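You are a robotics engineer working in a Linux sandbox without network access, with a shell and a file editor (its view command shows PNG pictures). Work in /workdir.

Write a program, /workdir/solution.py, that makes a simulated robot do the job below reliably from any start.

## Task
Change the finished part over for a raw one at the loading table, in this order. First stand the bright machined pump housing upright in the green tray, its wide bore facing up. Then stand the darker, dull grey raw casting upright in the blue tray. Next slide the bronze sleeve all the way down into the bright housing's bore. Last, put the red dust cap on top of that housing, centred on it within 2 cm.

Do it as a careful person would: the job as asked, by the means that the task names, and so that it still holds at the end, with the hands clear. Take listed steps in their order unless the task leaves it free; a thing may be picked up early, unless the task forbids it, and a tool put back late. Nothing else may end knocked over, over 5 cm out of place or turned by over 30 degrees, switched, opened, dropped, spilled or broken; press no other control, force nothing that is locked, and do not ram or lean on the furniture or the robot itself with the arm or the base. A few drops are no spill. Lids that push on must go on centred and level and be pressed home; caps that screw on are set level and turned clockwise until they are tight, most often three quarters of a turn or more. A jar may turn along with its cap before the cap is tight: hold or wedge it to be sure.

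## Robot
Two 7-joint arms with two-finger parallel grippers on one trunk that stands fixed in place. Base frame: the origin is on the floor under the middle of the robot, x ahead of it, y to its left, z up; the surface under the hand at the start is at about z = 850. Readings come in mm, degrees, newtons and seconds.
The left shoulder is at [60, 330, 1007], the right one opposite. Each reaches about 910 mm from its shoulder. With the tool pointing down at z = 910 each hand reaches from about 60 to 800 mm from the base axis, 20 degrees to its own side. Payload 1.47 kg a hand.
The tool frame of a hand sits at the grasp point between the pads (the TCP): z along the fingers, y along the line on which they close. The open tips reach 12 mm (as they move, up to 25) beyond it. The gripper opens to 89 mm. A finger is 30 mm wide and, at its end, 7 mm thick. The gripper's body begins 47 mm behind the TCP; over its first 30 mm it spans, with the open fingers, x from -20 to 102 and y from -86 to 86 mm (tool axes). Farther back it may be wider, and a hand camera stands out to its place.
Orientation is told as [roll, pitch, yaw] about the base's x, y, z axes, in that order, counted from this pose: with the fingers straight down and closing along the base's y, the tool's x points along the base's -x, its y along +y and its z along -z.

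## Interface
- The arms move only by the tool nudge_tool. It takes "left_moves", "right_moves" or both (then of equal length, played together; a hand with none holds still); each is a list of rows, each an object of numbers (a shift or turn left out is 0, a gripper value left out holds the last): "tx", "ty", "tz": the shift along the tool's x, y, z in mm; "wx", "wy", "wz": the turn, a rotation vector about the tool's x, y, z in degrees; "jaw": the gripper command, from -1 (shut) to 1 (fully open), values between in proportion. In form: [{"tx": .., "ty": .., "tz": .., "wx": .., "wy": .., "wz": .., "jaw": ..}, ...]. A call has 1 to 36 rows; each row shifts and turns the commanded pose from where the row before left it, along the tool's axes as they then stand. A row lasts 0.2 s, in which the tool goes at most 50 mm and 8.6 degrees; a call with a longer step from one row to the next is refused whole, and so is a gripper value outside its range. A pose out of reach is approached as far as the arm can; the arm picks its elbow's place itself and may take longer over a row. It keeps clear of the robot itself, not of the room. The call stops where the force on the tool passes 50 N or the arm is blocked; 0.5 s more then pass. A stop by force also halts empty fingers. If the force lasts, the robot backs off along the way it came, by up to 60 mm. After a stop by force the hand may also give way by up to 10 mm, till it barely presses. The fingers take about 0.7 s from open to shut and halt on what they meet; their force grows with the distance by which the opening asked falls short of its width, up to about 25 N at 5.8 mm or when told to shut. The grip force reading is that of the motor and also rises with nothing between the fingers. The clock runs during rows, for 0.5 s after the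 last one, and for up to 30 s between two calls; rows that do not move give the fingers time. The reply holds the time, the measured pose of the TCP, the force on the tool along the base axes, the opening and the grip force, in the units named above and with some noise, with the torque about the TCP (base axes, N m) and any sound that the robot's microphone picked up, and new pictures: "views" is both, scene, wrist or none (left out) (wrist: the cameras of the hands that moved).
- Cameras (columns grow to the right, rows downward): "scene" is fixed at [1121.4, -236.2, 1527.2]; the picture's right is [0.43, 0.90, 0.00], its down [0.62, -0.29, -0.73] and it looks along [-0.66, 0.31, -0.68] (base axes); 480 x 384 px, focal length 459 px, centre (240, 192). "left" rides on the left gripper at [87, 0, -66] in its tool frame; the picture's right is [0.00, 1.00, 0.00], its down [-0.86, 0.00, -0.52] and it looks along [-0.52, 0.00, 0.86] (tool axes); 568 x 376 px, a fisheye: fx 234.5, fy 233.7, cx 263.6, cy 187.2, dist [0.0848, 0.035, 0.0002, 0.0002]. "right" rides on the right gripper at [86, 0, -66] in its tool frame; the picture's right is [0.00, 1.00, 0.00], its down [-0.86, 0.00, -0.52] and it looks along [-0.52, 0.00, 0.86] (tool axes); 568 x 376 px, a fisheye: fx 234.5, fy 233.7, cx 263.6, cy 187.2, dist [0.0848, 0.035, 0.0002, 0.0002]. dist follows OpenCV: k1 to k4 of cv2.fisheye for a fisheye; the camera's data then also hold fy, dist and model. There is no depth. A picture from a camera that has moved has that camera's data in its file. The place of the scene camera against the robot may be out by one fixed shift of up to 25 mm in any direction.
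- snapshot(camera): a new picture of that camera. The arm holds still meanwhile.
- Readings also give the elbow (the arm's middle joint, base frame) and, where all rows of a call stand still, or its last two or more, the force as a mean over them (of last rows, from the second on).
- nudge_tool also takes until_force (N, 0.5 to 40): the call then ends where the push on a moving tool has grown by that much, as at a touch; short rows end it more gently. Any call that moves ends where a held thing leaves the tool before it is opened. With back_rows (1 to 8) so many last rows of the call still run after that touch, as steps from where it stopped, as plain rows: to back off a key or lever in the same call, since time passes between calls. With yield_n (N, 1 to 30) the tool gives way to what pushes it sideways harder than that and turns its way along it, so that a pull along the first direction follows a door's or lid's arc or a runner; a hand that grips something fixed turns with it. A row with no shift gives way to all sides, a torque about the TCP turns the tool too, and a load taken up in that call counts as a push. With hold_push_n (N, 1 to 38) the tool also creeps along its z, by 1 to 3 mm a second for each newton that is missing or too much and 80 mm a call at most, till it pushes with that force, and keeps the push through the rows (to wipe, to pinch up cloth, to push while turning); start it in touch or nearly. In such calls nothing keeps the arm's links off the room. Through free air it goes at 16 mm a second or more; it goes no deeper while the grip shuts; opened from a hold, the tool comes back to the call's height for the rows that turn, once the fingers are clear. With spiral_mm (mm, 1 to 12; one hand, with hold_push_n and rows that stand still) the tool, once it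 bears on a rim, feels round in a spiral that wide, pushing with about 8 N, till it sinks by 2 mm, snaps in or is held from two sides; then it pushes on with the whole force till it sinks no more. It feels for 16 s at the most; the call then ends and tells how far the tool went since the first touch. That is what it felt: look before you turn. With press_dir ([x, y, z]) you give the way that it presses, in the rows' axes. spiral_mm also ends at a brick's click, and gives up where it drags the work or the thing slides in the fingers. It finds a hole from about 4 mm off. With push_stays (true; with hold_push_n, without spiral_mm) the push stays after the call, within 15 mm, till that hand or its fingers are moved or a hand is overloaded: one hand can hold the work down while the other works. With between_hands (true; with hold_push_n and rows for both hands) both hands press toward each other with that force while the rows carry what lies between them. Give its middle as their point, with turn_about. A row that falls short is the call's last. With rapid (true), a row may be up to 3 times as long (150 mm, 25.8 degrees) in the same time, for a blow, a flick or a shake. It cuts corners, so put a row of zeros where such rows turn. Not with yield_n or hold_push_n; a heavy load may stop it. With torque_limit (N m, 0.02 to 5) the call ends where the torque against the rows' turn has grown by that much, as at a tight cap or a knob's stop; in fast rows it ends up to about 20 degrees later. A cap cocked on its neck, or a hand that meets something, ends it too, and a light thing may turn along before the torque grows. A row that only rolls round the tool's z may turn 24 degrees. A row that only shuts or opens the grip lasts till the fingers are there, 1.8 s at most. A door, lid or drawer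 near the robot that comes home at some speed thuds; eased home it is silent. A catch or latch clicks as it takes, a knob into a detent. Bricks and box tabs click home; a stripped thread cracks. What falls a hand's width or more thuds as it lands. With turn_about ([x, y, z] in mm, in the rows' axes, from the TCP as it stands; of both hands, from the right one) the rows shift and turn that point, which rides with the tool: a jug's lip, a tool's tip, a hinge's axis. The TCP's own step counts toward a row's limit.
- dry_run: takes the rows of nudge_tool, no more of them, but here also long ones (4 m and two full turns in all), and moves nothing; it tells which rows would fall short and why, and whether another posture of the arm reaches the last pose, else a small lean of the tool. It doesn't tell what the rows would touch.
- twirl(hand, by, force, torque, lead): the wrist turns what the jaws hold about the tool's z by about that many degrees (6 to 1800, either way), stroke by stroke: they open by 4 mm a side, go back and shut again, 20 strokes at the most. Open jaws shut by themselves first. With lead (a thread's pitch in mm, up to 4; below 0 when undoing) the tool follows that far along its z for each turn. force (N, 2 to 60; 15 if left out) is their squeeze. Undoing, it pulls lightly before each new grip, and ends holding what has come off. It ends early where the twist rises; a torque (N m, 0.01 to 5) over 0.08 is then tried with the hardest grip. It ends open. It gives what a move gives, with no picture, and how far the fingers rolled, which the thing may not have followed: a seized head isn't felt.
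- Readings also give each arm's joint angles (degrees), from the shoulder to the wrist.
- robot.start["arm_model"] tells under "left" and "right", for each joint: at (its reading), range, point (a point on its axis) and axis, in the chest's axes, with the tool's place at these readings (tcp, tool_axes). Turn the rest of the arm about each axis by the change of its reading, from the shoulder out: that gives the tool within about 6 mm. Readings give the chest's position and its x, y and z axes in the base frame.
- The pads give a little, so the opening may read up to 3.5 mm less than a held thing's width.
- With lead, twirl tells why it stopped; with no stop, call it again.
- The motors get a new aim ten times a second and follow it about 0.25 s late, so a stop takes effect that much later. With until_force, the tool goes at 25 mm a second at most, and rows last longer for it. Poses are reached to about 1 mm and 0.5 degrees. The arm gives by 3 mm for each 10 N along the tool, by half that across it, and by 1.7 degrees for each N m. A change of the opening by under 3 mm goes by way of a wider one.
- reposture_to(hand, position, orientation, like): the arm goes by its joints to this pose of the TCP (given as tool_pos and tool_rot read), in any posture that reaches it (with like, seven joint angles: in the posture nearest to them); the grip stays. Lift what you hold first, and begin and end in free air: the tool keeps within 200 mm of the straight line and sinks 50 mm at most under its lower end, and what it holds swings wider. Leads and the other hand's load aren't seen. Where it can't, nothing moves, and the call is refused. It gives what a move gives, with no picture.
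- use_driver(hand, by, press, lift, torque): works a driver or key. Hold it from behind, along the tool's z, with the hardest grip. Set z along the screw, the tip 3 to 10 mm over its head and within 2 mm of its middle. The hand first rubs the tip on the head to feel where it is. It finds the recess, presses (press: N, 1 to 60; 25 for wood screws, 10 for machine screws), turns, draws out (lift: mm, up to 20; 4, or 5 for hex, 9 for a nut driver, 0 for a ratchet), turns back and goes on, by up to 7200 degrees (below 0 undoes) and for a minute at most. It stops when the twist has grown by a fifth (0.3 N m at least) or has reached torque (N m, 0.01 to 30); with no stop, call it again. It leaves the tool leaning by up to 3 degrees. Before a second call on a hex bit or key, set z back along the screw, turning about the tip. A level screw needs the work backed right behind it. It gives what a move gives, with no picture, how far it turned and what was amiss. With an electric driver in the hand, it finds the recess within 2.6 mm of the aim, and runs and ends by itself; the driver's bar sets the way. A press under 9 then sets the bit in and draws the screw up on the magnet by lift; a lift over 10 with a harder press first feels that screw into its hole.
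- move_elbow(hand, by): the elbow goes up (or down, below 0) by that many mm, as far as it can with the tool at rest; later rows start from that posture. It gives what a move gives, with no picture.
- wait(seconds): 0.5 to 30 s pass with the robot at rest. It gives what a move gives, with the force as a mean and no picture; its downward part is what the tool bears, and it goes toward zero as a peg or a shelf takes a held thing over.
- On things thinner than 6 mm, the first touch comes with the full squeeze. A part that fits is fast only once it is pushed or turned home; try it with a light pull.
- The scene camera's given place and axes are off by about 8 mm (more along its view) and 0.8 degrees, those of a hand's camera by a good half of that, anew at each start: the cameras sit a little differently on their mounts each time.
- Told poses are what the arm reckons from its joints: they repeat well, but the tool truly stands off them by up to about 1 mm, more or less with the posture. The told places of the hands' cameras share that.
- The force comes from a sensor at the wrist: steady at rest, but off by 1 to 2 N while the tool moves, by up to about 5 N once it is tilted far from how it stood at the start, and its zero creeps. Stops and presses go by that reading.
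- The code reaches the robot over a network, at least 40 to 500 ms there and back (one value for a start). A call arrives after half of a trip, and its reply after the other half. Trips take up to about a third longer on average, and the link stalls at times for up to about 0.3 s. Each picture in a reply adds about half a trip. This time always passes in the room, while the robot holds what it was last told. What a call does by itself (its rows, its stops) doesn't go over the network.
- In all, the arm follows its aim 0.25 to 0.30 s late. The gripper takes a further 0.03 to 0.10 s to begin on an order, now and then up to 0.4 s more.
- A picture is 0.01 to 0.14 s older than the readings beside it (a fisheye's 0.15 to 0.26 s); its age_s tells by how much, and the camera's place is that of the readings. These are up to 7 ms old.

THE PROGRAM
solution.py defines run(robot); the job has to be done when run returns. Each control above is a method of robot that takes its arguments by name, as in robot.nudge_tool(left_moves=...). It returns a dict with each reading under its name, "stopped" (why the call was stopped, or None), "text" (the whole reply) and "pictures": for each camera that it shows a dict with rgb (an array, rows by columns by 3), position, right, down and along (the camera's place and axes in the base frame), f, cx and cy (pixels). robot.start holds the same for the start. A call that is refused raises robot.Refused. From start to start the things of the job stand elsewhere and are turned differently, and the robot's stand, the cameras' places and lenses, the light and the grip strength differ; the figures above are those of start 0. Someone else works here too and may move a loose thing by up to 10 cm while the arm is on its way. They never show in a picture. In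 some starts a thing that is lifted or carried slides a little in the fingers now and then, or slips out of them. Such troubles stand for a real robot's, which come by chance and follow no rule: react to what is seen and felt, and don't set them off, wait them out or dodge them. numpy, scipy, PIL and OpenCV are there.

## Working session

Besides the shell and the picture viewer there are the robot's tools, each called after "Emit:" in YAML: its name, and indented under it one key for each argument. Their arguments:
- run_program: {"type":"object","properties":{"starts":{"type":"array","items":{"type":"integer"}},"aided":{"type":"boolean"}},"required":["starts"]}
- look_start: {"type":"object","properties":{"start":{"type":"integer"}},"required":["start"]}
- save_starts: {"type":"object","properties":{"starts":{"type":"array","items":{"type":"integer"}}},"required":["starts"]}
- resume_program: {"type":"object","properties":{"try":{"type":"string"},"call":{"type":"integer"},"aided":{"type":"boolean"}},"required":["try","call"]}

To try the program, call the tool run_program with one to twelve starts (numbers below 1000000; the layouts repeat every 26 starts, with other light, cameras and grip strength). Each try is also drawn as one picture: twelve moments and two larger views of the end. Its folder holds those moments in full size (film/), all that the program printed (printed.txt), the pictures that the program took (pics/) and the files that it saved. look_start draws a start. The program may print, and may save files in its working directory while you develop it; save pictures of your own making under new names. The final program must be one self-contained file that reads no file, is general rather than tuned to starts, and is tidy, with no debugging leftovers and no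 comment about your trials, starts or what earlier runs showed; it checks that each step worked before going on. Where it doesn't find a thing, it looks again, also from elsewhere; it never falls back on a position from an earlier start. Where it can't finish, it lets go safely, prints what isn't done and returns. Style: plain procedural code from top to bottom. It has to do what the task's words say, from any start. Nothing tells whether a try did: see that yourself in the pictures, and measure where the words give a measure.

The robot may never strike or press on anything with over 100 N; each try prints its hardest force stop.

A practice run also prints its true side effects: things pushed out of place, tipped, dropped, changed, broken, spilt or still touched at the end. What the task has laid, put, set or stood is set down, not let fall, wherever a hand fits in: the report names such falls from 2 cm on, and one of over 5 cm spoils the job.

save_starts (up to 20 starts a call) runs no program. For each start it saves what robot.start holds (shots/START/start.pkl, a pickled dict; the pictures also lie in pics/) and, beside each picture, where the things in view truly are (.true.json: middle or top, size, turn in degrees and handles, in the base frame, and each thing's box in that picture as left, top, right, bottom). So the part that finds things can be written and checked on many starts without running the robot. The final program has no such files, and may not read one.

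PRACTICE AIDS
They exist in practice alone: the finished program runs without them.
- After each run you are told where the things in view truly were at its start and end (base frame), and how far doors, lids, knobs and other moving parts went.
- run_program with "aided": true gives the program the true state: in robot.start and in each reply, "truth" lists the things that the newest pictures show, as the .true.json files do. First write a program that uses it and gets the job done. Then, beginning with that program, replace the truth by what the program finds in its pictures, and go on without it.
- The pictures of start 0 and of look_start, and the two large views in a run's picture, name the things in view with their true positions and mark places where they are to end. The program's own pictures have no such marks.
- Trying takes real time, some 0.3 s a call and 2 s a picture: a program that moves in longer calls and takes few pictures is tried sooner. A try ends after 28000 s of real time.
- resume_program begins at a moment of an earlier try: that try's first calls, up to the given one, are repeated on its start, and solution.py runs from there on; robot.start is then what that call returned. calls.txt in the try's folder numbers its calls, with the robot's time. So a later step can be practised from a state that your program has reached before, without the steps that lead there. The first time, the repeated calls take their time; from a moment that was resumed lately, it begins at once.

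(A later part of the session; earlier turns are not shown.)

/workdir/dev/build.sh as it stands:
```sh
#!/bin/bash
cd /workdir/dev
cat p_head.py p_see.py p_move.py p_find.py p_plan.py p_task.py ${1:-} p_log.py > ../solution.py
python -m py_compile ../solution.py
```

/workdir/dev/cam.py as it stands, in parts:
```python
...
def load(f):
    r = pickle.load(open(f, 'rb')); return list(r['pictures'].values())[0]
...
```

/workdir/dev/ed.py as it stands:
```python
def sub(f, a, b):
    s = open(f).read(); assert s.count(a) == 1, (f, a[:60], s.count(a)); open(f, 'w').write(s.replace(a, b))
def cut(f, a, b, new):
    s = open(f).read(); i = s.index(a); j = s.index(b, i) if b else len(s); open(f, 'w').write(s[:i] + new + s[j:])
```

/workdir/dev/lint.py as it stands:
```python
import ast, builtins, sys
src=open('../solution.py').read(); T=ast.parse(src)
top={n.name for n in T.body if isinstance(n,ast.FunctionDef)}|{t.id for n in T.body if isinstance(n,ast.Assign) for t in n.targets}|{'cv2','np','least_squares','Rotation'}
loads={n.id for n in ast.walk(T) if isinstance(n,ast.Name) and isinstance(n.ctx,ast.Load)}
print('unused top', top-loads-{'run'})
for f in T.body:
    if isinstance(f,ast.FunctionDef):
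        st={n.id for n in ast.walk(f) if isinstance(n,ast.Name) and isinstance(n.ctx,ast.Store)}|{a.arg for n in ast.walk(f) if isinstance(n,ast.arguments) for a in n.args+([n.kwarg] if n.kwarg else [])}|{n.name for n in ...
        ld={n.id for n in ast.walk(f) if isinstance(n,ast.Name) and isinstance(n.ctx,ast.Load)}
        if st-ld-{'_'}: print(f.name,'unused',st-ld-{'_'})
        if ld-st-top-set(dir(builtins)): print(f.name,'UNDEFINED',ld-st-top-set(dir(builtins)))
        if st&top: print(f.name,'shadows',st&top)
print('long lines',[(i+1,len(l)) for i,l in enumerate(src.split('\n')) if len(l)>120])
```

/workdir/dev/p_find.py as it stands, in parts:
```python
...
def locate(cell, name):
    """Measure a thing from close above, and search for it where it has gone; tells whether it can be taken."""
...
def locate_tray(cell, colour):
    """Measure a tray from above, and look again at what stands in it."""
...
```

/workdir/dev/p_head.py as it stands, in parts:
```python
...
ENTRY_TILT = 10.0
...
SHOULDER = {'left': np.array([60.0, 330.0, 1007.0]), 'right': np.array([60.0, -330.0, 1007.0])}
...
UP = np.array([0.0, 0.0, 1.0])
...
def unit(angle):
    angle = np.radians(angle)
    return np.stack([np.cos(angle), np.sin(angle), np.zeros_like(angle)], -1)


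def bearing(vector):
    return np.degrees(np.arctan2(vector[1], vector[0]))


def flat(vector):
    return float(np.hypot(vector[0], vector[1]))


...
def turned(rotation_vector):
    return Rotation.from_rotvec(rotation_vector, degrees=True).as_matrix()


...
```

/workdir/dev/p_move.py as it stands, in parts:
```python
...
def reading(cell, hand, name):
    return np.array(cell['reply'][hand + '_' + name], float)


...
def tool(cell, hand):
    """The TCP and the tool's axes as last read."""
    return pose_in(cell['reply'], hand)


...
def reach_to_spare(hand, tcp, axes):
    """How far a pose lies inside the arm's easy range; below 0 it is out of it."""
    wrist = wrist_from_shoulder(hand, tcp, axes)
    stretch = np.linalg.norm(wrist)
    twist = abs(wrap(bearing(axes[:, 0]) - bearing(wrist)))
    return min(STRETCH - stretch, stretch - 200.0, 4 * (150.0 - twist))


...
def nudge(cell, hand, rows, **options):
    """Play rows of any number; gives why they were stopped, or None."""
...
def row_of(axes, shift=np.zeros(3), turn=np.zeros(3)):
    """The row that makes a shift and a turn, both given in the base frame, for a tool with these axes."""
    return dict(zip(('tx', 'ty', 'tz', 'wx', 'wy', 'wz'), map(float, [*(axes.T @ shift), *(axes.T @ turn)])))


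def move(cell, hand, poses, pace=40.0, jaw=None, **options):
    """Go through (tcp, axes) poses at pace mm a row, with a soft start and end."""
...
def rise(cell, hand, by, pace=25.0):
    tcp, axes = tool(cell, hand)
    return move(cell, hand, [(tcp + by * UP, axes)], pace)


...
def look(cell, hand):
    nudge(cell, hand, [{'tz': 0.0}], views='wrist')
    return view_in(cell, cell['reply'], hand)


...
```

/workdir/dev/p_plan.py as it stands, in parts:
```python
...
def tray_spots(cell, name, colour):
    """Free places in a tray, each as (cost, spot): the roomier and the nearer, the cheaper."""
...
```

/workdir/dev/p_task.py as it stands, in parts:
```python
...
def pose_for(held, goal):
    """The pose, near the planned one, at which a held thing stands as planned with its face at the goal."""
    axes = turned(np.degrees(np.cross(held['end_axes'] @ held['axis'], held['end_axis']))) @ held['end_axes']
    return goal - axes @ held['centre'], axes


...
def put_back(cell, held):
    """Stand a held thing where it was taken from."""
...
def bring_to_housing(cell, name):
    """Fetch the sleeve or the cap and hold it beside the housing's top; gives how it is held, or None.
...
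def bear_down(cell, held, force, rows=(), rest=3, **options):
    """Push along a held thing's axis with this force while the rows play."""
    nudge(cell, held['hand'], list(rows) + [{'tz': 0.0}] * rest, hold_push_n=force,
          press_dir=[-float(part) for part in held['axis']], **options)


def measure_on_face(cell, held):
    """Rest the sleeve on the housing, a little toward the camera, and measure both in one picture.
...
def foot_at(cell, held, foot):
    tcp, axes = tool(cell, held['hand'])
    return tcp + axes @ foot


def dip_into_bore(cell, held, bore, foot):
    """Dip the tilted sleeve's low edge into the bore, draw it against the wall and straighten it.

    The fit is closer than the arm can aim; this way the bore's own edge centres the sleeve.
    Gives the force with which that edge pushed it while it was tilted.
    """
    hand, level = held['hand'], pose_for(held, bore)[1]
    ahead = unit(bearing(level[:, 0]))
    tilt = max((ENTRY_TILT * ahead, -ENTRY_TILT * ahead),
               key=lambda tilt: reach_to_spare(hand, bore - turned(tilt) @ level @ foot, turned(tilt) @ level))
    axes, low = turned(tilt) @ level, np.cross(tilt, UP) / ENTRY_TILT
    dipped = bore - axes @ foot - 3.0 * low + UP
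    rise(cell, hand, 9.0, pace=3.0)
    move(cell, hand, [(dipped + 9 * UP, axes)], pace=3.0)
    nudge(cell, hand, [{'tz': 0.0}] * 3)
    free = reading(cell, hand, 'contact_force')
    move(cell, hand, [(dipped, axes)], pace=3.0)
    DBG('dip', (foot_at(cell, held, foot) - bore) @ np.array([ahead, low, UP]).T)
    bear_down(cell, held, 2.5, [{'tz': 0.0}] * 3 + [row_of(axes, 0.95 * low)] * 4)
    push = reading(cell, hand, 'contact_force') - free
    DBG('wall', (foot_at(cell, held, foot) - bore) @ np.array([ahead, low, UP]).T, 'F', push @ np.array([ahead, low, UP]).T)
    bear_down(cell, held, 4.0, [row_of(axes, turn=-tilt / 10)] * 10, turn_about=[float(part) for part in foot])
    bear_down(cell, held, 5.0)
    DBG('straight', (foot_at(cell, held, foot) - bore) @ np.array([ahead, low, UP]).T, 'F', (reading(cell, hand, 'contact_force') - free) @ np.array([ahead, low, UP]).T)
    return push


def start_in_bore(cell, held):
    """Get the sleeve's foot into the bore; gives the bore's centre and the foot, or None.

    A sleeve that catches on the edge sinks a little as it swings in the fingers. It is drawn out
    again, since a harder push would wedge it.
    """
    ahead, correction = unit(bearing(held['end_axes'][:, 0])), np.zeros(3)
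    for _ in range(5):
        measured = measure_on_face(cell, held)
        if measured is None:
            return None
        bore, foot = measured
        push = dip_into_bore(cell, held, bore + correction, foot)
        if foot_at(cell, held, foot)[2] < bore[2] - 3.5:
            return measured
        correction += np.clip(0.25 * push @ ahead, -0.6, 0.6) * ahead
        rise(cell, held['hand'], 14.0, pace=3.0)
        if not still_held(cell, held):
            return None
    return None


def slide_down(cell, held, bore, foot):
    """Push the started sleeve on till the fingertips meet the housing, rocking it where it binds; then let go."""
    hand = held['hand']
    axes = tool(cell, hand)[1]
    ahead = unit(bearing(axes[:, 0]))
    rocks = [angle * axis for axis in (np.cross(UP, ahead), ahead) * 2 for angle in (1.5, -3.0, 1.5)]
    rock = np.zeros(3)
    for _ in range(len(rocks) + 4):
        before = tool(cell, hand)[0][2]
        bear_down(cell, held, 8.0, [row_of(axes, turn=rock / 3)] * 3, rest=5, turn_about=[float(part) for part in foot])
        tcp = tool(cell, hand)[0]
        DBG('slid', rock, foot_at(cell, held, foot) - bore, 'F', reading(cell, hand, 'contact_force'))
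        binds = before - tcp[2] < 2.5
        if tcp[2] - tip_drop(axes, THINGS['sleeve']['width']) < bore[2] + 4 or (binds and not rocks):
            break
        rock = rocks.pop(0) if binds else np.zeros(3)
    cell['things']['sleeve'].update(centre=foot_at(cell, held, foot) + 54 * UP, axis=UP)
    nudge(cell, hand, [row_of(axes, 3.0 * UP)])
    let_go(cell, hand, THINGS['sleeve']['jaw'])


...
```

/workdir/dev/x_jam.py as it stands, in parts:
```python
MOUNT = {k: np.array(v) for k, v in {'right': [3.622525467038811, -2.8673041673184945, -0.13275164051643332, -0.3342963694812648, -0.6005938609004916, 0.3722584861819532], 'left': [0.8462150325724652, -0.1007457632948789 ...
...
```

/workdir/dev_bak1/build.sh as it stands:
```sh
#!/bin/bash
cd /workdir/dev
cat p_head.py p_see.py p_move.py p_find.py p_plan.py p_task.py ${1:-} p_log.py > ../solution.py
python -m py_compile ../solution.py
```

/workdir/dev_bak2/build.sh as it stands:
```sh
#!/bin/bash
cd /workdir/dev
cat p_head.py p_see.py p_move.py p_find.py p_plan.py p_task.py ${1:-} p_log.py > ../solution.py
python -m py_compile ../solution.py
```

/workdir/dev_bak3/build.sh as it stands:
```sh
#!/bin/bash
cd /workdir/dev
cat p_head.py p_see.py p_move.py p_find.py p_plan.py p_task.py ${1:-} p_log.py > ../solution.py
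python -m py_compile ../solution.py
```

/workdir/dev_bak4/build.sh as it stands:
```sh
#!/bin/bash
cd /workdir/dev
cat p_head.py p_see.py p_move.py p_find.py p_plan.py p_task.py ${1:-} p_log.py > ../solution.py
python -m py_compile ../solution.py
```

```bash
cd /workdir/dev; cat p_plan.py
```

```text
# ---------------------------------------------------------------- planning

def hand_points(opening):
    """Corners of the fingers, the gripper's body and the wrist, in the tool's axes."""
    tip, inner = tip_reach(opening), opening / 2
    profile = ((inner, tip), (inner + 8, tip), (inner + 16, tip - 28), (inner + 30, tip - 45))
    fingers = [(x, side * y, z) for x in (-15, 15) for side in (-1, 1) for y, z in profile]
    body = [(x, y, -47.0) for x in range(-20, 103, 20) for y in range(-86, 87, 43)]
    wrist = [(x, y, z) for x in (-50, 50) for y in (-50, 50) for z in (-120, -200)]
    return np.array(fingers + body + wrist)


def room_for_hand(cell, tcp, axes, opening, ignore):
    """The least gap between a hand at this pose and the trays' walls or the other things."""
    points = tcp + hand_points(opening) @ axes.T
    gaps = [np.maximum(np.abs(beyond_tray(tray, points) + TRAY_WALL / 2) - TRAY_WALL / 2, points[:, 2] - TRAY_RIM)
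            for tray in cell['trays'].values()]
    gaps += [np.maximum(np.linalg.norm((points - thing['centre'])[:, :2], axis=1) - THINGS[name]['spread'],
                        points[:, 2] - top_of(name, thing))
             for name, thing in cell['things'].items() if name not in ignore]
    return float(min(np.min(gaps), 2 * (points[:, 2].min() - TRAY_FLOOR)))


def strain(cell, hand, tcp, axes, opening, ignore):
    """Cost of a pose for want of reach or room; infinite where it cannot be had."""
    reach = min(reach_to_spare(hand, tcp + z * UP, axes) for z in (0.0, 50.0))
    gap = room_for_hand(cell, tcp, axes, opening, ignore) if reach > 3 else 0.0
    return max(0.0, 30 - reach) + 3 * max(0.0, 15 - gap) if gap > 2 else np.inf


def tipping(hand, point, angle):
    """The turn that points upright fingers outward by this angle and so brings the wrist nearer."""
    return turned(angle * unit(outward(hand, point) - 90))


def grips_on(cell, name, hand):
    """The ways to take a thing, each as (cost, tcp, axes, the axes with it upright).

    The heavy parts are pinched deep by their wall and line up with the fingers. The sleeve is
    taken across its top and the cap by its fin; these two keep their tilt in a leaning hand.
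    """
    thing = cell['things'][name]
    centre, turn, frame = thing['centre'], thing['turn'], upright_frame(thing['axis'])
    grips = []
    if name in TWIN:
        for wall, cost in WALLS:
            tcp = centre + frame @ (face_radius(name) * unit(turn + wall) - 8 * UP)
            for side in (-90, 90):
                axes = axes_of([turn + wall + side, 0, 0])
                for tip in (0, 5, 10, 15):
                    grips.append((cost + 12 * tip, tcp, tipping(hand, tcp, tip) @ frame @ axes, axes))
        return grips
    for lean in (0.0, 8.0, 16.0, 24.0):
        for heading in (turn, turn + 180) if name == 'cap' else range(0, 360, 20):
            axes = axes_of([heading, lean, 0])
            tips = ((3.0 if name == 'cap' else -28.0) + 15 * np.sin(np.radians(lean))) * UP
            tcp = centre + frame @ (tips - tip_reach(THINGS[name]['width']) * axes[:, 2])
            grips.append((1.5 * lean, tcp, frame @ axes, axes))
    return grips


def best_plan(cell, name, spots, onto=None, limit=np.inf):
    """The easiest way for one hand to take a thing to one of the (cost, spot) pairs, or None."""
    centre, opening, rim = cell['things'][name]['centre'], THINGS[name]['jaw'], THINGS[name]['rim']
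    frame = upright_frame(cell['things'][name]['axis'])
    picks = [(cost + strain(cell, hand, tcp, axes, opening, [name]), hand, tcp, axes, upright)
             for hand in SHOULDER for cost, tcp, axes, upright in grips_on(cell, name, hand)]
    picks.sort(key=lambda pick: pick[0])
    landings = [(cost + 12 * tip, spot, tip) for cost, spot in spots for tip in ((0, 3, 6) if name in TWIN else (0,))]
    best = dict(cost=limit)
    for spot_cost, spot, tip in sorted(landings, key=lambda landing: landing[0]):
        for pick_cost, hand, tcp, axes, upright in picks:
            if spot_cost + pick_cost >= best['cost']:
                break
            if flat(spot - SHOULDER[hand]) > 800 and name in TWIN:
                continue
            lean = tipping(hand, spot, tip)
            goal = spot + rim * (lean @ UP - UP) + 48 * flat(lean @ UP) * UP
            for turn in np.arange(-180.0, 180.0, 15.0):
                spin = lean @ turned(turn * UP)
                there = goal + spin @ frame.T @ (tcp - centre), spin @ upright
                heading = heading_for(hand, *there)
                cost = (spot_cost + pick_cost + 0.08 * abs(heading - heading_for(hand, tcp, axes))
                        + 0.08 * abs(heading - outward(hand, spot)))
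                if cost < best['cost']:
                    cost += strain(cell, hand, *there, opening, [name, onto])
                if cost < best['cost']:
                    best = dict(cost=cost, name=name, hand=hand, origin=centre, tcp=tcp, axes=axes, upright=upright,
                                spot=spot, goal=goal, end_axes=there[1], end_axis=lean @ UP, halfway=False)
    DBG('plan', name, *([best['hand'], 'cost %.0f' % best['cost'], best['tcp'], attitude_of(best['axes']), best['spot'], attitude_of(best['end_axes'])] if 'hand' in best else []))
    return best if 'hand' in best else None


def gap_to_others(cell, name, spot):
    return min([flat(spot - thing['centre']) - THINGS[other]['spread'] - THINGS[name]['spread']
                for other, thing in cell['things'].items() if other != name], default=np.inf)


def tray_spots(cell, name, colour):
    """Free places in a tray, each as (cost, spot): the roomier and the nearer, the cheaper."""
    tray, spots = cell['trays'][colour], []
    free = TRAY_HALF - TRAY_WALL - THINGS[name]['spread']
    for x in np.linspace(7 - free[0], free[0] - 7, 9):
        for y in np.linspace(7 - free[1], free[1] - 7, 9):
            spot = standing_at(cell, name, tray['middle'] + tray['axes'] @ [x, y, 0])
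            gap = gap_to_others(cell, name, spot)
            if gap > 6:
                wall = min(free[0] - abs(x), free[1] - abs(y))
                far = flat(spot - SHOULDER[nearer_hand(spot)])
                spots.append((max(0, 25 - wall) + 0.7 * max(0, 45 - gap) + 0.3 * max(0, far - 620), spot))
    return spots


def table_spots(cell, name):
    """Bare places on the table beside the trays at which both hands can take a thing."""
    middle = np.array([450.0, 0.0, TABLE])
    view = look_at(cell, nearer_hand(cell['things'][name]['centre']), middle, 380.0, leans=(25,))
    if view is None:
        return []
    image, seen, points = plan_view(view, middle, 330, 2.0)
    shade = np.sqrt(cv2.GaussianBlur(image, (0, 0), 1.2) + 4)
    slope = np.sqrt(sum(cv2.Sobel(shade, cv2.CV_32F, *order, scale=1 / 8) ** 2 for order in ((1, 0), (0, 1))).sum(-1))
    from_trays = np.min([beyond_tray(tray, points) for tray in cell['trays'].values()], axis=0)
    bare = seen & (slope < 0.45) & (from_trays > 0)
    labels = cv2.connectedComponents(bare.astype(np.uint8), connectivity=4)[1]
    table = labels == np.bincount(labels[bare & (from_trays < 40)], minlength=1).argmax()
    room = 2.0 * cv2.distanceTransform((table & bare).astype(np.uint8), cv2.DIST_L2, 5) - THINGS[name]['spread']
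    DBGIMG('bare', image, table)
    spots = []
    for point, gap in zip(points[::8, ::8].reshape(-1, 3), room[::8, ::8].ravel()):
        spot = standing_at(cell, name, point)
        gap = min(gap, gap_to_others(cell, name, spot) - 10)
        far = max(flat(spot - shoulder) for shoulder in SHOULDER.values())
        if gap > 0 and far < 650 and flat(spot - cell['things'][name]['centre']) > 40:
            spots.append((max(0, 20 - gap) + 0.3 * max(0, far - 590)
                          + 0.05 * flat(spot - cell['things'][name]['centre']), spot))
    return spots


def plan_for(cell, name, spots, onto=None):
    """A plan to one of the spots or, where that is hard, to a place from which it is easier."""
    centre = cell['things'][name]['centre']
    plan = best_plan(cell, name, spots, onto, limit=115.0)
    if plan is None and max(flat(centre - shoulder) for shoulder in SHOULDER.values()) > 655:
        plan = best_plan(cell, name, table_spots(cell, name))
        if plan:
            return dict(plan, halfway=True)
    return plan or best_plan(cell, name, spots, onto)


def plan_aside(cell, name, colour):
    """A plan that makes room in a tray by moving the part in it into a corner, or None."""
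    if not locate(cell, name):
        return None
    middle = cell['trays'][colour]['middle']
    return best_plan(cell, name, [spot for spot in tray_spots(cell, name, colour) if flat(spot[1] - middle) > 75])


def carry_path(cell, held, goal, end_axes):
    """Poses that bring a held thing over the goal: low, round the other things and not off the table."""
    hand, name = held['hand'], held['name']
    tcp, axes = tool(cell, hand)
    start = tcp + axes @ held['centre']
    first = np.array([heading_for(hand, tcp, axes), *attitude_of(axes)[1:]])
    last = np.array([heading_for(hand, goal - end_axes @ held['centre'], end_axes), *attitude_of(end_axes)[1:]])
    way = at_height(goal - start, 0.0)
    share = np.linspace(0.0, 1.0, 25)
    attitudes = [axes_of(first + part * (last - first)) for part in share]
    leanings = np.array(attitudes) @ held['axis']
    hang = THINGS[name]['rim'] * leanings[:, 2] + 48 * np.hypot(leanings[:, 0], leanings[:, 1])
    nearest = min(thing['centre'][0] for thing in cell['things'].values()) - 10
    best = (np.inf, None)
    for bow in (0, 40, -40, 80, -80, 120, -120, 150, -150, 180, -180):
        for inset in (0.3, 0.12, 0.02):
            aside = bow * unit(bearing(way) + 90)
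            corners = np.array([start, start + inset * way + aside, start + (1 - inset) * way + aside, start + way])
            lengths = np.append(0.0, np.cumsum(np.linalg.norm(np.diff(corners, axis=0), axis=1) + 1e-6))
            run_up = share * lengths[-1]
            points = np.array([np.interp(run_up, lengths, column) for column in corners.T]).T
            below, risk = np.full(len(share), TRAY_RIM), 4.0 * (points[:, 0] < nearest)
            for other, thing in cell['things'].items():
                near = np.linalg.norm((points - thing['centre'])[:, :2], axis=1) < THINGS[other]['spread'] + 70
                if other != name:
                    below[near] = np.maximum(below[near], top_of(other, thing))
                    risk += 2.0 * near
            below = (below - np.maximum(np.abs(run_up - run_up[:, None]) - run_up[1], 0)).max(1)
            points[:, 2] = below + THINGS[name]['gap'] + hang
            poses = [(point - axes @ held['centre'], axes) for point, axes in zip(points, attitudes)]
            reach = min(reach_to_spare(hand, *pose) for pose in poses)
            cost = lengths[-1] * (1 + (risk + 0.08 * (below - TRAY_RIM)).mean()) + 100 * max(0.0, 5 - reach)
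            if cost < best[0]:
                best = cost, poses
    DBG('path', name, {o: round(min(flat(p + a @ held['centre'] - t['centre']) for p, a in best[1])) for o, t in cell['things'].items() if o != name}, 'minx', round(min(p[0] for p, a in best[1])))
    return best[1]
```

```bash
cd /workdir/dev; cat > x_tw_body.py <<'EOF'

def dipv(cell, held, bore, foot, variant):
    hand, level = held['hand'], pose_for(held, bore)[1]
    ahead = unit(bearing(level[:, 0]))
    tilt = max((ENTRY_TILT * ahead, -ENTRY_TILT * ahead),
               key=lambda tilt: reach_to_spare(hand, bore - turned(tilt) @ level @ foot, turned(tilt) @ level))
    axes, low = turned(tilt) @ level, np.cross(tilt, UP) / ENTRY_TILT
    B = np.array([ahead, low, UP]).T
    dipped = bore - axes @ foot - 3.0 * low + UP
    rise(cell, hand, 9.0, pace=3.0)
    move(cell, hand, [(dipped + 9 * UP, axes)], pace=3.0)
    nudge(cell, hand, [{'tz': 0.0}] * 3)
    free = reading(cell, hand, 'contact_force')
    move(cell, hand, [(dipped, axes)], pace=3.0)
    out = []
    def log(tag): out.append('%s%s F%s' % (tag, (foot_at(cell, held, foot) - bore) @ B, (reading(cell, hand, 'contact_force') - free) @ B))
    bear_down(cell, held, 2.5, [{'tz': 0.0}] * 3 + [row_of(axes, 0.95 * low)] * 4); log('W')
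    about = dict(turn_about=[float(part) for part in foot])
    def twist(seq, force):
        a = tool(cell, hand)[1]
        bear_down(cell, held, force, [row_of(a, turn=t * UP) for t in seq], **about); log('T')
    if variant == 0:
        bear_down(cell, held, 4.0, [row_of(axes, turn=-tilt / 10)] * 10, **about)
        bear_down(cell, held, 5.0); log('S')
    if variant == 1:
        rows, a = [], axes
        for k in range(10):
            turn = -tilt / 10 + 1.2 * UP
            rows.append(row_of(a, turn=turn)); a = turned(turn) @ a
            tilt = turned(1.2 * UP) @ tilt
        bear_down(cell, held, 4.0, rows, **about)
        bear_down(cell, held, 5.0); log('S')
    if variant == 2:
        bear_down(cell, held, 2.0, [row_of(axes, turn=-tilt / 10)] * 10, **about); log('S')
        twist([2] * 3 + [-2] * 6 + [2] * 3, 2.5)
        bear_down(cell, held, 5.0); log('S')
    if variant == 3:
        bear_down(cell, held, 4.0, [row_of(axes, turn=-tilt / 10)] * 10, **about); log('S')
        twist([2] * 3 + [-2] * 6 + [2] * 3, 4.0)
    look(cell, hand)
    t = [x for x in cell['reply'].get('truth', []) if x['name'] in ('bronze sleeve', 'machined pump housing')]
    print('V%d' % variant, ' '.join(out), [(x.get('yaw'), x.get('tilt')) for x in t], 'g%.0f' % reading(cell, hand, 'finger_force'))
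    return bore[2] - foot_at(cell, held, foot)[2]


def run(robot):
    cell = dict(robot=robot, reply=robot.start, mount=MOUNT, things={}, trays={})
    locate_tray(cell, 'blue'); locate_tray(cell, 'green'); locate(cell, 'housing')
    spot = None
    for variant, yaw in TRIALS:
        if not locate(cell, 'sleeve'): return
        held = bring_to_housing(cell, 'sleeve')
        if held is None: continue
        if spot is None:
            spot = min(tray_spots(cell, 'sleeve', 'green'), key=lambda s: s[0] + 0.3 * flat(s[1] - SHOULDER[held['hand']]))[1]
        held['origin'] = spot
        held['axes'] = turned(yaw * UP) @ held['end_axes']
        held['upright'] = held['axes']
        m = measure_on_face(cell, held)
        if m:
            depth = dipv(cell, held, *m, variant)
            a = tool(cell, held['hand'])[1]
            nudge(cell, held['hand'], [row_of(a, 1.5 * UP)] * int((depth + 8) / 1.5), yield_n=1.5)
        put_back(cell, held)
        locate(cell, 'housing')
EOF
cat > mk_tw.py <<'EOF'
import pickle,sys
m=pickle.load(open('/workdir/runs/%s/mount.pkl'%sys.argv[1],'rb'))
open('/workdir/dev/x_tw.py','w').write("\nMOUNT = {k: np.array(v) for k, v in %r.items()}\nTRIALS = %s\n"%({k:[float(x) for x in v] for k,v in m.items()},sys.argv[2])+open('/workdir/dev/x_tw_body.py').read())
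EOF
python mk_tw.py 041_start118 "[(v,0) for k in range(3) for v in (0,1,2,3)]"; ./build.sh x_tw.py; grep -E "^7[5-9] " ../runs/041_start118/trace.txt | cut -c1-120
```

```text
75 t220 look<look_at<locate r [ 498.1 -124.4 1015.3] [25.1 25.  -0.2] F[0.5, 0.6, -0.2] M[-0.08, 0.07, -0.02] op88.9/0 e
76 t224 park<travel<look_at<locate<fit_sle r [ 294.1 -564.1 1120.8] [-44.8  -0.1  -0. ] F[0.6, 0.5, 0.1] M[-0.08, 0.09, 
77 t228 travel<look_at<locate<fit_sleeve l [295.3  34.7 985. ] [-51.4  24.8   0.1] F[0.0, 0.5, -0.1] M[-0.08, -0.01, -0.
78 t229 look<look_at<locate<fit_sleeve l [295.4  35.  984.9] [-51.4  24.9   0. ] F[0.2, 0.1, -0.2] M[-0.03, 0.01, -0.01]
79 t233 travel<pick_up<bring_to_housing<fi l [327.7   1.6 928.4] [-20.1   0.1   0. ] F[0.0, 0.0, 0.0] M[0.0, 0.0, 0.0] o
```

Emit:
resume_program:
  try: "041_start118"
  call: 78
  aided: true

```text
start 118: the program ran to its end; ended at 1321 s after 413 calls; force stops 0; side effects: none; picture: runs/046_start118/film.png
truly, at the start (base frame, mm): machined pump housing middle [494.0, -101.0, 898.0], turned -90.0 degrees; green parts tray top [580.0, 195.0, 854.0], turned -90.0 degrees; raw casting middle [507.0, 264.0, 898.0], turned -90.0 degrees; bronze sleeve middle [327.0, 2.0, 877.0], turned 25.0 degrees; dust cap middle [362.0, 221.0, 866.0], turned 119.0 degrees; parts tray middle [537.0, -140.0, 867.0], turned -90.0 degrees; sponge middle [380.0, 350.0, 866.0]; parts tray middle [580.0, 195.0, 867.0], turned -90.0 degrees; chip brush middle [400.0, 500.0, 859.0], turned -90.0 degrees; left table drawer middle [432.0, 140.0, 726.0], slid to 0.0 (shut 0.0, open 320.0)
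truly, at the end (base frame, mm): machined pump housing middle [625.0, 141.0, 898.0], turned -62.0 degrees; green parts tray top [580.0, 195.0, 854.0], turned -90.0 degrees; raw casting middle [535.0, -105.0, 898.0], turned -91.0 degrees; blue parts tray top [537.0, -140.0, 854.0], turned -90.0 degrees; bronze sleeve middle [513.0, 268.0, 881.0], turned -50.0 degrees; No 1 housing's bore top [627.0, 143.0, 888.0], turned -68.0 degrees; dust cap middle [362.0, 221.0, 866.0], turned 119.0 degrees; parts tray middle [580.0, 195.0, 867.0], turned -90.0 degrees; sponge middle [380.0, 350.0, 866.0]; left table drawer middle [432.0, 140.0, 726.0], slid to 0.0 (shut 0.0, open 320.0); parts tray middle [537.0, -140.0, 867.0], turned -90.0 degrees; pin gauge middle [615.0, -573.0, 893.0], turned -90.0 degrees; pin gauge middle [615.0, -541.0, 893.0], turned -90.0 degrees; pin gauge middle [615.0, -605.0, 893.0], turned -90.0 degrees; pin gauge middle [615.0, -637.0, 893.0], turned -90.0 degrees; pin gauge middle [615.0, -669.0, 893.0], turned -90.0 degrees
truly, parts that move: left table drawer slides from 0 (shut) to 320 (open) mm: 0 at the start, 0 to 0 on the way, 0 at the end; right table drawer slides from 0 (shut) to 320 (open) mm: 0 at the start, 0 to 0 on the way, 0 at the end
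V0 W[ 0.1 -0.8 -1.2] F[ 0.  -2.2  2.3] S[-0.   0.  -9.1] F[ 0.3 -0.1  1.1] [(-91.0, 0), (25.0, 0)] g21
V1 W[ 0.4 -1.   0.4] F[ 2.7 -1.   2.4] S[-0.8 -0.1 -2.4] F[-0.3  0.5  6.9] [(-83.0, 0), (6.0, 3)] g21
V2 W[ 0.5 -1.1 -0.8] F[ 2.6 -0.9  2.7] S[-0.   0.2 -5.7] F[ 0.  -0.4  0.2] T[  0.3   0.3 -22.1] F[-0.6 -0.2  0.6] S[  0.1   0.2 -25.3] F[-1.8  0.5  7.9] [(-82.0, 0), (-50.0, 0)] g21
V3 W[ 0.1 -0.8 -1.3] F[-1.4 -2.4  3.8] S[ 0.4  0.5 -9.2] F[-0.5 -1.2  0.4] T[  0.8   0.7 -25.2] F[ 3.2 -1.1  4.6] [(-81.0, 0), (-95.0, 0)] g21
V0 W[ 0.  -0.8 -1. ] F[-0.5 -2.2  4.5] S[-0.7 -0.1 -3.4] F[ 0.5 -0.1  5.5] [(-81.0, 0), (-140.0, 2)] g21
V1 W[ 0.6 -0.8 -1.4] F[ 3.  -0.4  2.3] S[-0.4 -0.6 -2. ] F[-0.4 -0.4  5.2] [(-72.0, 0), (-173.0, 3)] g21
V2 W[ 0.7 -1.1 -1.1] F[ 2.9 -1.   2.5] S[ 0.4 -0.2 -0.5] F[0.2 0.5 2.1] T[  0.2  -0.1 -16.3] F[-0.1  0.2  0.7] S[  0.4  -0.1 -20.4] F[-0.1  0.2  1.3] [(-71.0, 0), (160.0, 0)] g20
V3 W[ 0.9 -1.2 -1. ] F[ 1.6 -2.1  3.8] S[-0.4 -0.1 -2.4] F[-1.  -0.5  6.2] T[ -0.   -0.3 -11.6] F[-0.2 -0.3 -0.3] [(-73.0, 0), (115.0, 0)] g21
V0 W[ 0.4 -0.7 -1.1] F[ 2.  -1.7  2.1] S[  0.1   0.  -11.6] F[-0.2  0.  -0.1] [(-73.0, 0), (85.0, 0)] g21
V1 W[-0.3 -1.  -0.8] F[-1.9 -2.   3.2] S[  0.3   0.1 -12.8] F[-0.7  0.2  0. ] [(-66.0, 0), (52.0, 0)] g20
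V2 W[ 0.3 -0.9 -1.4] F[-0.8 -2.7  2.8] S[ 0.2 -0.1 -4.5] F[-0.6 -0.5  2.4] T[  0.1   0.  -19.7] F[-0.3 -0.4  0.1] S[  0.2   0.1 -25.3] F[-1.5  0.1  1.6] [(-64.0, 0), (-5.0, 0)] g21
V3 W[ 0.2 -0.8 -1. ] F[-1.  -2.2  2.4] S[ 0.1  0.3 -3.9] F[-0.2 -0.6  3.7] T[  0.4   0.1 -17. ] F[-0.6 -0.2  1. ] [(-62.0, 0), (-50.0, 0)] g21
```

```bash
cd /workdir/dev; python mk_tw.py 041_start142 "[(2,17)]*8"; ./build.sh x_tw.py; grep -n "plan sleeve" ../runs/041_start{4,126,19}/trace.txt -A1 | cut -c1-120
```

```text
../runs/041_start4/trace.txt:163:   # plan sleeve left cost 24 [371.1 -70.5 896.8] [-20.  16.   0.] [673.8  40.  996. ] 
../runs/041_start4/trace.txt-164-96 t273 park<travel<pick_up<bring_to_housi r [ 293.8 -562.8 1121. ] [-45.   -0.   -0.1]
--
../runs/041_start126/trace.txt:135:   # plan sleeve left cost 17 [431.9  37.2 895.3] [-20.   8.  -0.] [682.9 205.4 996. 
../runs/041_start126/trace.txt-136-81 t230 travel<pick_up<bring_to_housing<fi l [432.   37.5 930.5] [-19.9   8.1   0.3] 
--
../runs/041_start19/trace.txt:193:   # plan sleeve left cost 15 [ 374.9 -193.   895.3] [20.  8.  0.] [676.4  87.2 996. ]
../runs/041_start19/trace.txt-194-117 t301 park<travel<pick_up<bring_to_housi r [ 295.2 -564.5 1120.5] [-44.8  -0.3  -0.
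```

Emit:
resume_program:
  try: "041_start142"
  call: 72
  aided: true

```text
start 142: the program ran to its end; ended at 911 s after 280 calls; force stops 0; side effects: none; picture: runs/047_start142/film.png
truly, at the start (base frame, mm): machined pump housing middle [544.0, -128.0, 898.0], turned -90.0 degrees; green parts tray top [630.0, 168.0, 854.0], turned -90.0 degrees; raw casting middle [557.0, 237.0, 898.0], turned -90.0 degrees; blue parts tray top [587.0, -167.0, 854.0], turned -90.0 degrees; bronze sleeve middle [366.0, 73.0, 877.0], turned -10.0 degrees; dust cap middle [394.0, 234.0, 866.0], turned -14.0 degrees; sponge middle [430.0, 400.0, 866.0]; parts tray middle [630.0, 168.0, 867.0], turned -90.0 degrees; parts tray middle [587.0, -167.0, 867.0], turned -90.0 degrees; left table drawer middle [482.0, 190.0, 726.0], slid to 0.0 (shut 0.0, open 320.0)
truly, at the end (base frame, mm): machined pump housing middle [672.0, 118.0, 898.0], turned -136.0 degrees; green parts tray top [630.0, 168.0, 854.0], turned -90.0 degrees; raw casting middle [539.0, -114.0, 898.0], turned -75.0 degrees; blue parts tray top [587.0, -167.0, 854.0], turned -90.0 degrees; bronze sleeve middle [564.0, 241.0, 881.0], turned 143.0 degrees; No 1 housing's bore top [675.0, 116.0, 888.0], turned -142.0 degrees; dust cap middle [394.0, 234.0, 866.0], turned -14.0 degrees; parts tray middle [630.0, 168.0, 867.0], turned -90.0 degrees; left table drawer middle [482.0, 190.0, 726.0], slid to 0.0 (shut 0.0, open 320.0); parts tray middle [587.0, -167.0, 867.0], turned -90.0 degrees; sponge middle [430.0, 400.0, 866.0]; pin gauge middle [665.0, -568.0, 893.0], turned -90.0 degrees; pin gauge middle [665.0, -600.0, 893.0], turned -90.0 degrees; right table drawer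 middle [482.0, -460.0, 726.0], slid to 0.0 (shut 0.0, open 320.0)
truly, parts that move: left table drawer slides from 0 (shut) to 320 (open) mm: 0 at the start, 0 to 0 on the way, 0 at the end; right table drawer slides from 0 (shut) to 320 (open) mm: 0 at the start, 0 to 0 on the way, 0 at the end
V2 W[-0.4 -0.8 -1.3] F[2.  0.1 2.1] S[-0.2  0.2 -3.6] F[0.2 0.3 0.2] T[ -0.3  -0.2 -15.3] F[-0.   0.2  0.2] S[ -0.3  -0.1 -19.2] F[-1.   0.2  1.6] [(-137.0, 0), (-10.0, 0)] g20
V2 W[ 0.2 -0.9 -1.1] F[-2.1 -1.8  3.2] S[ 0.2  0.5 -2.5] F[-0.2 -0.6  0.2] T[  0.6   0.7 -12.7] F[-1.3  0.6  3.3] S[  0.6   0.7 -13. ] F[-0.7  0.1  5.7] [(-139.0, 0), (6.0, 0)] g18
V2 W[-0.2 -0.5 -1. ] F[ 2.4 -2.4  2.4] S[-0.8  0.3 -3.6] F[ 0.4 -0.5  2.5] T[ -0.5   0.4 -13.6] F[0.5 0.3 0.4] S[ -0.6   0.5 -21.3] F[0.5 0.1 0.6] [(-138.0, 0), (24.0, 0)] g20
V2 W[-0.8 -0.8 -1.3] F[-2.2 -1.4  2.1] S[-0.9  0.3 -1.8] F[-0.6  0.3  1.8] T[-0.6 -0.1 -2.3] F[0.1 0.3 1.9] S[-0.4 -0.  -2.5] F[-0.3  0.   5.7] [(-138.0, 0), (56.0, 2)] g20
V2 W[ 0.3 -0.7 -1.2] F[ 1.6 -2.3  2.4] S[-0.1  0.3 -3.4] F[-0.9 -0.2  0.3] T[ -0.2   0.1 -16.8] F[-0.4  0.2  0.4] S[ -0.2   0.2 -21.6] F[-0.7  0.3  0.4] [(-136.0, 0), (73.0, 0)] g20
V2 W[-0.5 -0.7 -1.4] F[-1.8 -1.7  2.1] S[-0.8  0.2 -5.7] F[-1.1  0.4  0.1] T[ -0.5   0.1 -20.1] F[-0.8  0.8  0.2] S[ -0.2  -0.2 -26.7] F[-0.1  0.4  0.3] [(-136.0, 0), (91.0, 0)] g20
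V2 W[ 0.3 -0.5 -1.1] F[ 2.9 -0.2  2.3] S[-0.1  0.1 -3.8] F[-0.2  0.8  0.5] T[  0.3   0.2 -17.7] F[0.1 0.4 0.3] S[  0.5   0.1 -23.7] F[-0.5  0.4  0.5] [(-136.0, 0), (109.0, 0)] g20
V2 W[ 0.1 -0.9 -1.4] F[ 2.8 -1.6  2.4] S[-0.5  0.4 -1.9] F[0.2 0.7 0.1] T[  0.2   0.2 -16.4] F[-0.4  0.8  1.1] S[  0.1   0.2 -22.2] F[-0.4  0.5  0.1] [(-136.0, 0), (126.0, 0)] g20
```

```bash
cd /workdir/dev; python - <<'EOF'
from ed import *
sub('p_task.py','''    bear_down(cell, held, 4.0, [row_of(axes, turn=-tilt / 10)] * 10, turn_about=[float(part) for part in foot])
    bear_down(cell, held, 5.0)
''','''    bear_down(cell, held, 2.0, [row_of(axes, turn=-tilt / 10)] * 10, turn_about=foot.tolist())
    twists = [row_of(level, turn=angle * UP) for angle in [2.0] * 3 + [-2.0] * 6 + [2.0] * 3]
    bear_down(cell, held, 2.5, twists, turn_about=foot.tolist())
    bear_down(cell, held, 5.0)
''')
sub('p_task.py','''draw it against the wall and straighten it.
''','''draw it against the wall, straighten and twist it.
''')
sub('p_task.py',"rest=5, turn_about=[float(part) for part in foot])","rest=5, turn_about=foot.tolist())")
sub('p_task.py',"press_dir=[-float(part) for part in held['axis']]","press_dir=(-held['axis']).tolist()")
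sub('p_task.py','''        bore, foot = measured
        push = dip''','''        bore, foot = measured
        cell['things']['housing']['centre'] = bore
        push = dip''')
EOF
./build.sh; python lint.py; sed -n '/^def dip_into_bore/,/^def on_housing/p' p_task.py
```

```text
unused top set()
DBG UNDEFINED {'a'}
DBGIMG UNDEFINED {'_tm'}
calibrate UNDEFINED {'_pk'}
run UNDEFINED {'_Spy'}
long lines [(789, 134), (930, 179), (1033, 196), (1079, 166), (1281, 203), (1312, 124), (1317, 169), (1479, 172), (1488, 163), (1492, 437), (1496, 145), (1498, 137)]
def dip_into_bore(cell, held, bore, foot):
    """Dip the tilted sleeve's low edge into the bore, draw it against the wall, straighten and twist it.

    The fit is closer than the arm can aim; this way the bore's own edge centres the sleeve.
    Gives the force with which that edge pushed it while it was tilted.
    """
    hand, level = held['hand'], pose_for(held, bore)[1]
    ahead = unit(bearing(level[:, 0]))
    tilt = max((ENTRY_TILT * ahead, -ENTRY_TILT * ahead),
               key=lambda tilt: reach_to_spare(hand, bore - turned(tilt) @ level @ foot, turned(tilt) @ level))
    axes, low = turned(tilt) @ level, np.cross(tilt, UP) / ENTRY_TILT
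    dipped = bore - axes @ foot - 3.0 * low + UP
    rise(cell, hand, 9.0, pace=3.0)
    move(cell, hand, [(dipped + 9 * UP, axes)], pace=3.0)
    nudge(cell, hand, [{'tz': 0.0}] * 3)
    free = reading(cell, hand, 'contact_force')
    move(cell, hand, [(dipped, axes)], pace=3.0)
    DBG('dip', (foot_at(cell, held, foot) - bore) @ np.array([ahead, low, UP]).T)
    bear_down(cell, held, 2.5, [{'tz': 0.0}] * 3 + [row_of(axes, 0.95 * low)] * 4)
    push = reading(cell, hand, 'contact_force') - free
    DBG('wall', (foot_at(cell, held, foot) - bore) @ np.array([ahead, low, UP]).T, 'F', push @ np.array([ahead, low, UP]).T)
    bear_down(cell, held, 2.0, [row_of(axes, turn=-tilt / 10)] * 10, turn_about=foot.tolist())
    twists = [row_of(level, turn=angle * UP) for angle in [2.0] * 3 + [-2.0] * 6 + [2.0] * 3]
    bear_down(cell, held, 2.5, twists, turn_about=foot.tolist())
    bear_down(cell, held, 5.0)
    DBG('straight', (foot_at(cell, held, foot) - bore) @ np.array([ahead, low, UP]).T, 'F', (reading(cell, hand, 'contact_force') - free) @ np.array([ahead, low, UP]).T)
    return push


def start_in_bore(cell, held):
    """Get the sleeve's foot into the bore; gives the bore's centre and the foot, or None.

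    A sleeve that catches on the edge sinks a little as it swings in the fingers. It is drawn out
    again, since a harder push would wedge it.
    """
    ahead, correction = unit(bearing(held['end_axes'][:, 0])), np.zeros(3)
    for _ in range(5):
        measured = measure_on_face(cell, held)
        if measured is None:
            return None
        bore, foot = measured
        cell['things']['housing']['centre'] = bore
        push = dip_into_bore(cell, held, bore + correction, foot)
        if foot_at(cell, held, foot)[2] < bore[2] - 3.5:
            return measured
        correction += np.clip(0.25 * push @ ahead, -0.6, 0.6) * ahead
        rise(cell, held['hand'], 14.0, pace=3.0)
        if not still_held(cell, held):
            return None
    return None


def slide_down(cell, held, bore, foot):
    """Push the started sleeve on till the fingertips meet the housing, rocking it where it binds; then let go."""
    hand = held['hand']
    axes = tool(cell, hand)[1]
    ahead = unit(bearing(axes[:, 0]))
    rocks = [angle * axis for axis in (np.cross(UP, ahead), ahead) * 2 for angle in (1.5, -3.0, 1.5)]
    rock = np.zeros(3)
    for _ in range(len(rocks) + 4):
        before = tool(cell, hand)[0][2]
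        bear_down(cell, held, 8.0, [row_of(axes, turn=rock / 3)] * 3, rest=5, turn_about=foot.tolist())
        tcp = tool(cell, hand)[0]
        DBG('slid', rock, foot_at(cell, held, foot) - bore, 'F', reading(cell, hand, 'contact_force'))
        binds = before - tcp[2] < 2.5
        if tcp[2] - tip_drop(axes, THINGS['sleeve']['width']) < bore[2] + 4 or (binds and not rocks):
            break
        rock = rocks.pop(0) if binds else np.zeros(3)
    cell['things']['sleeve'].update(centre=foot_at(cell, held, foot) + 54 * UP, axis=UP)
    nudge(cell, hand, [row_of(axes, 3.0 * UP)])
    let_go(cell, hand, THINGS['sleeve']['jaw'])


def on_housing(cell, name, rises):
```

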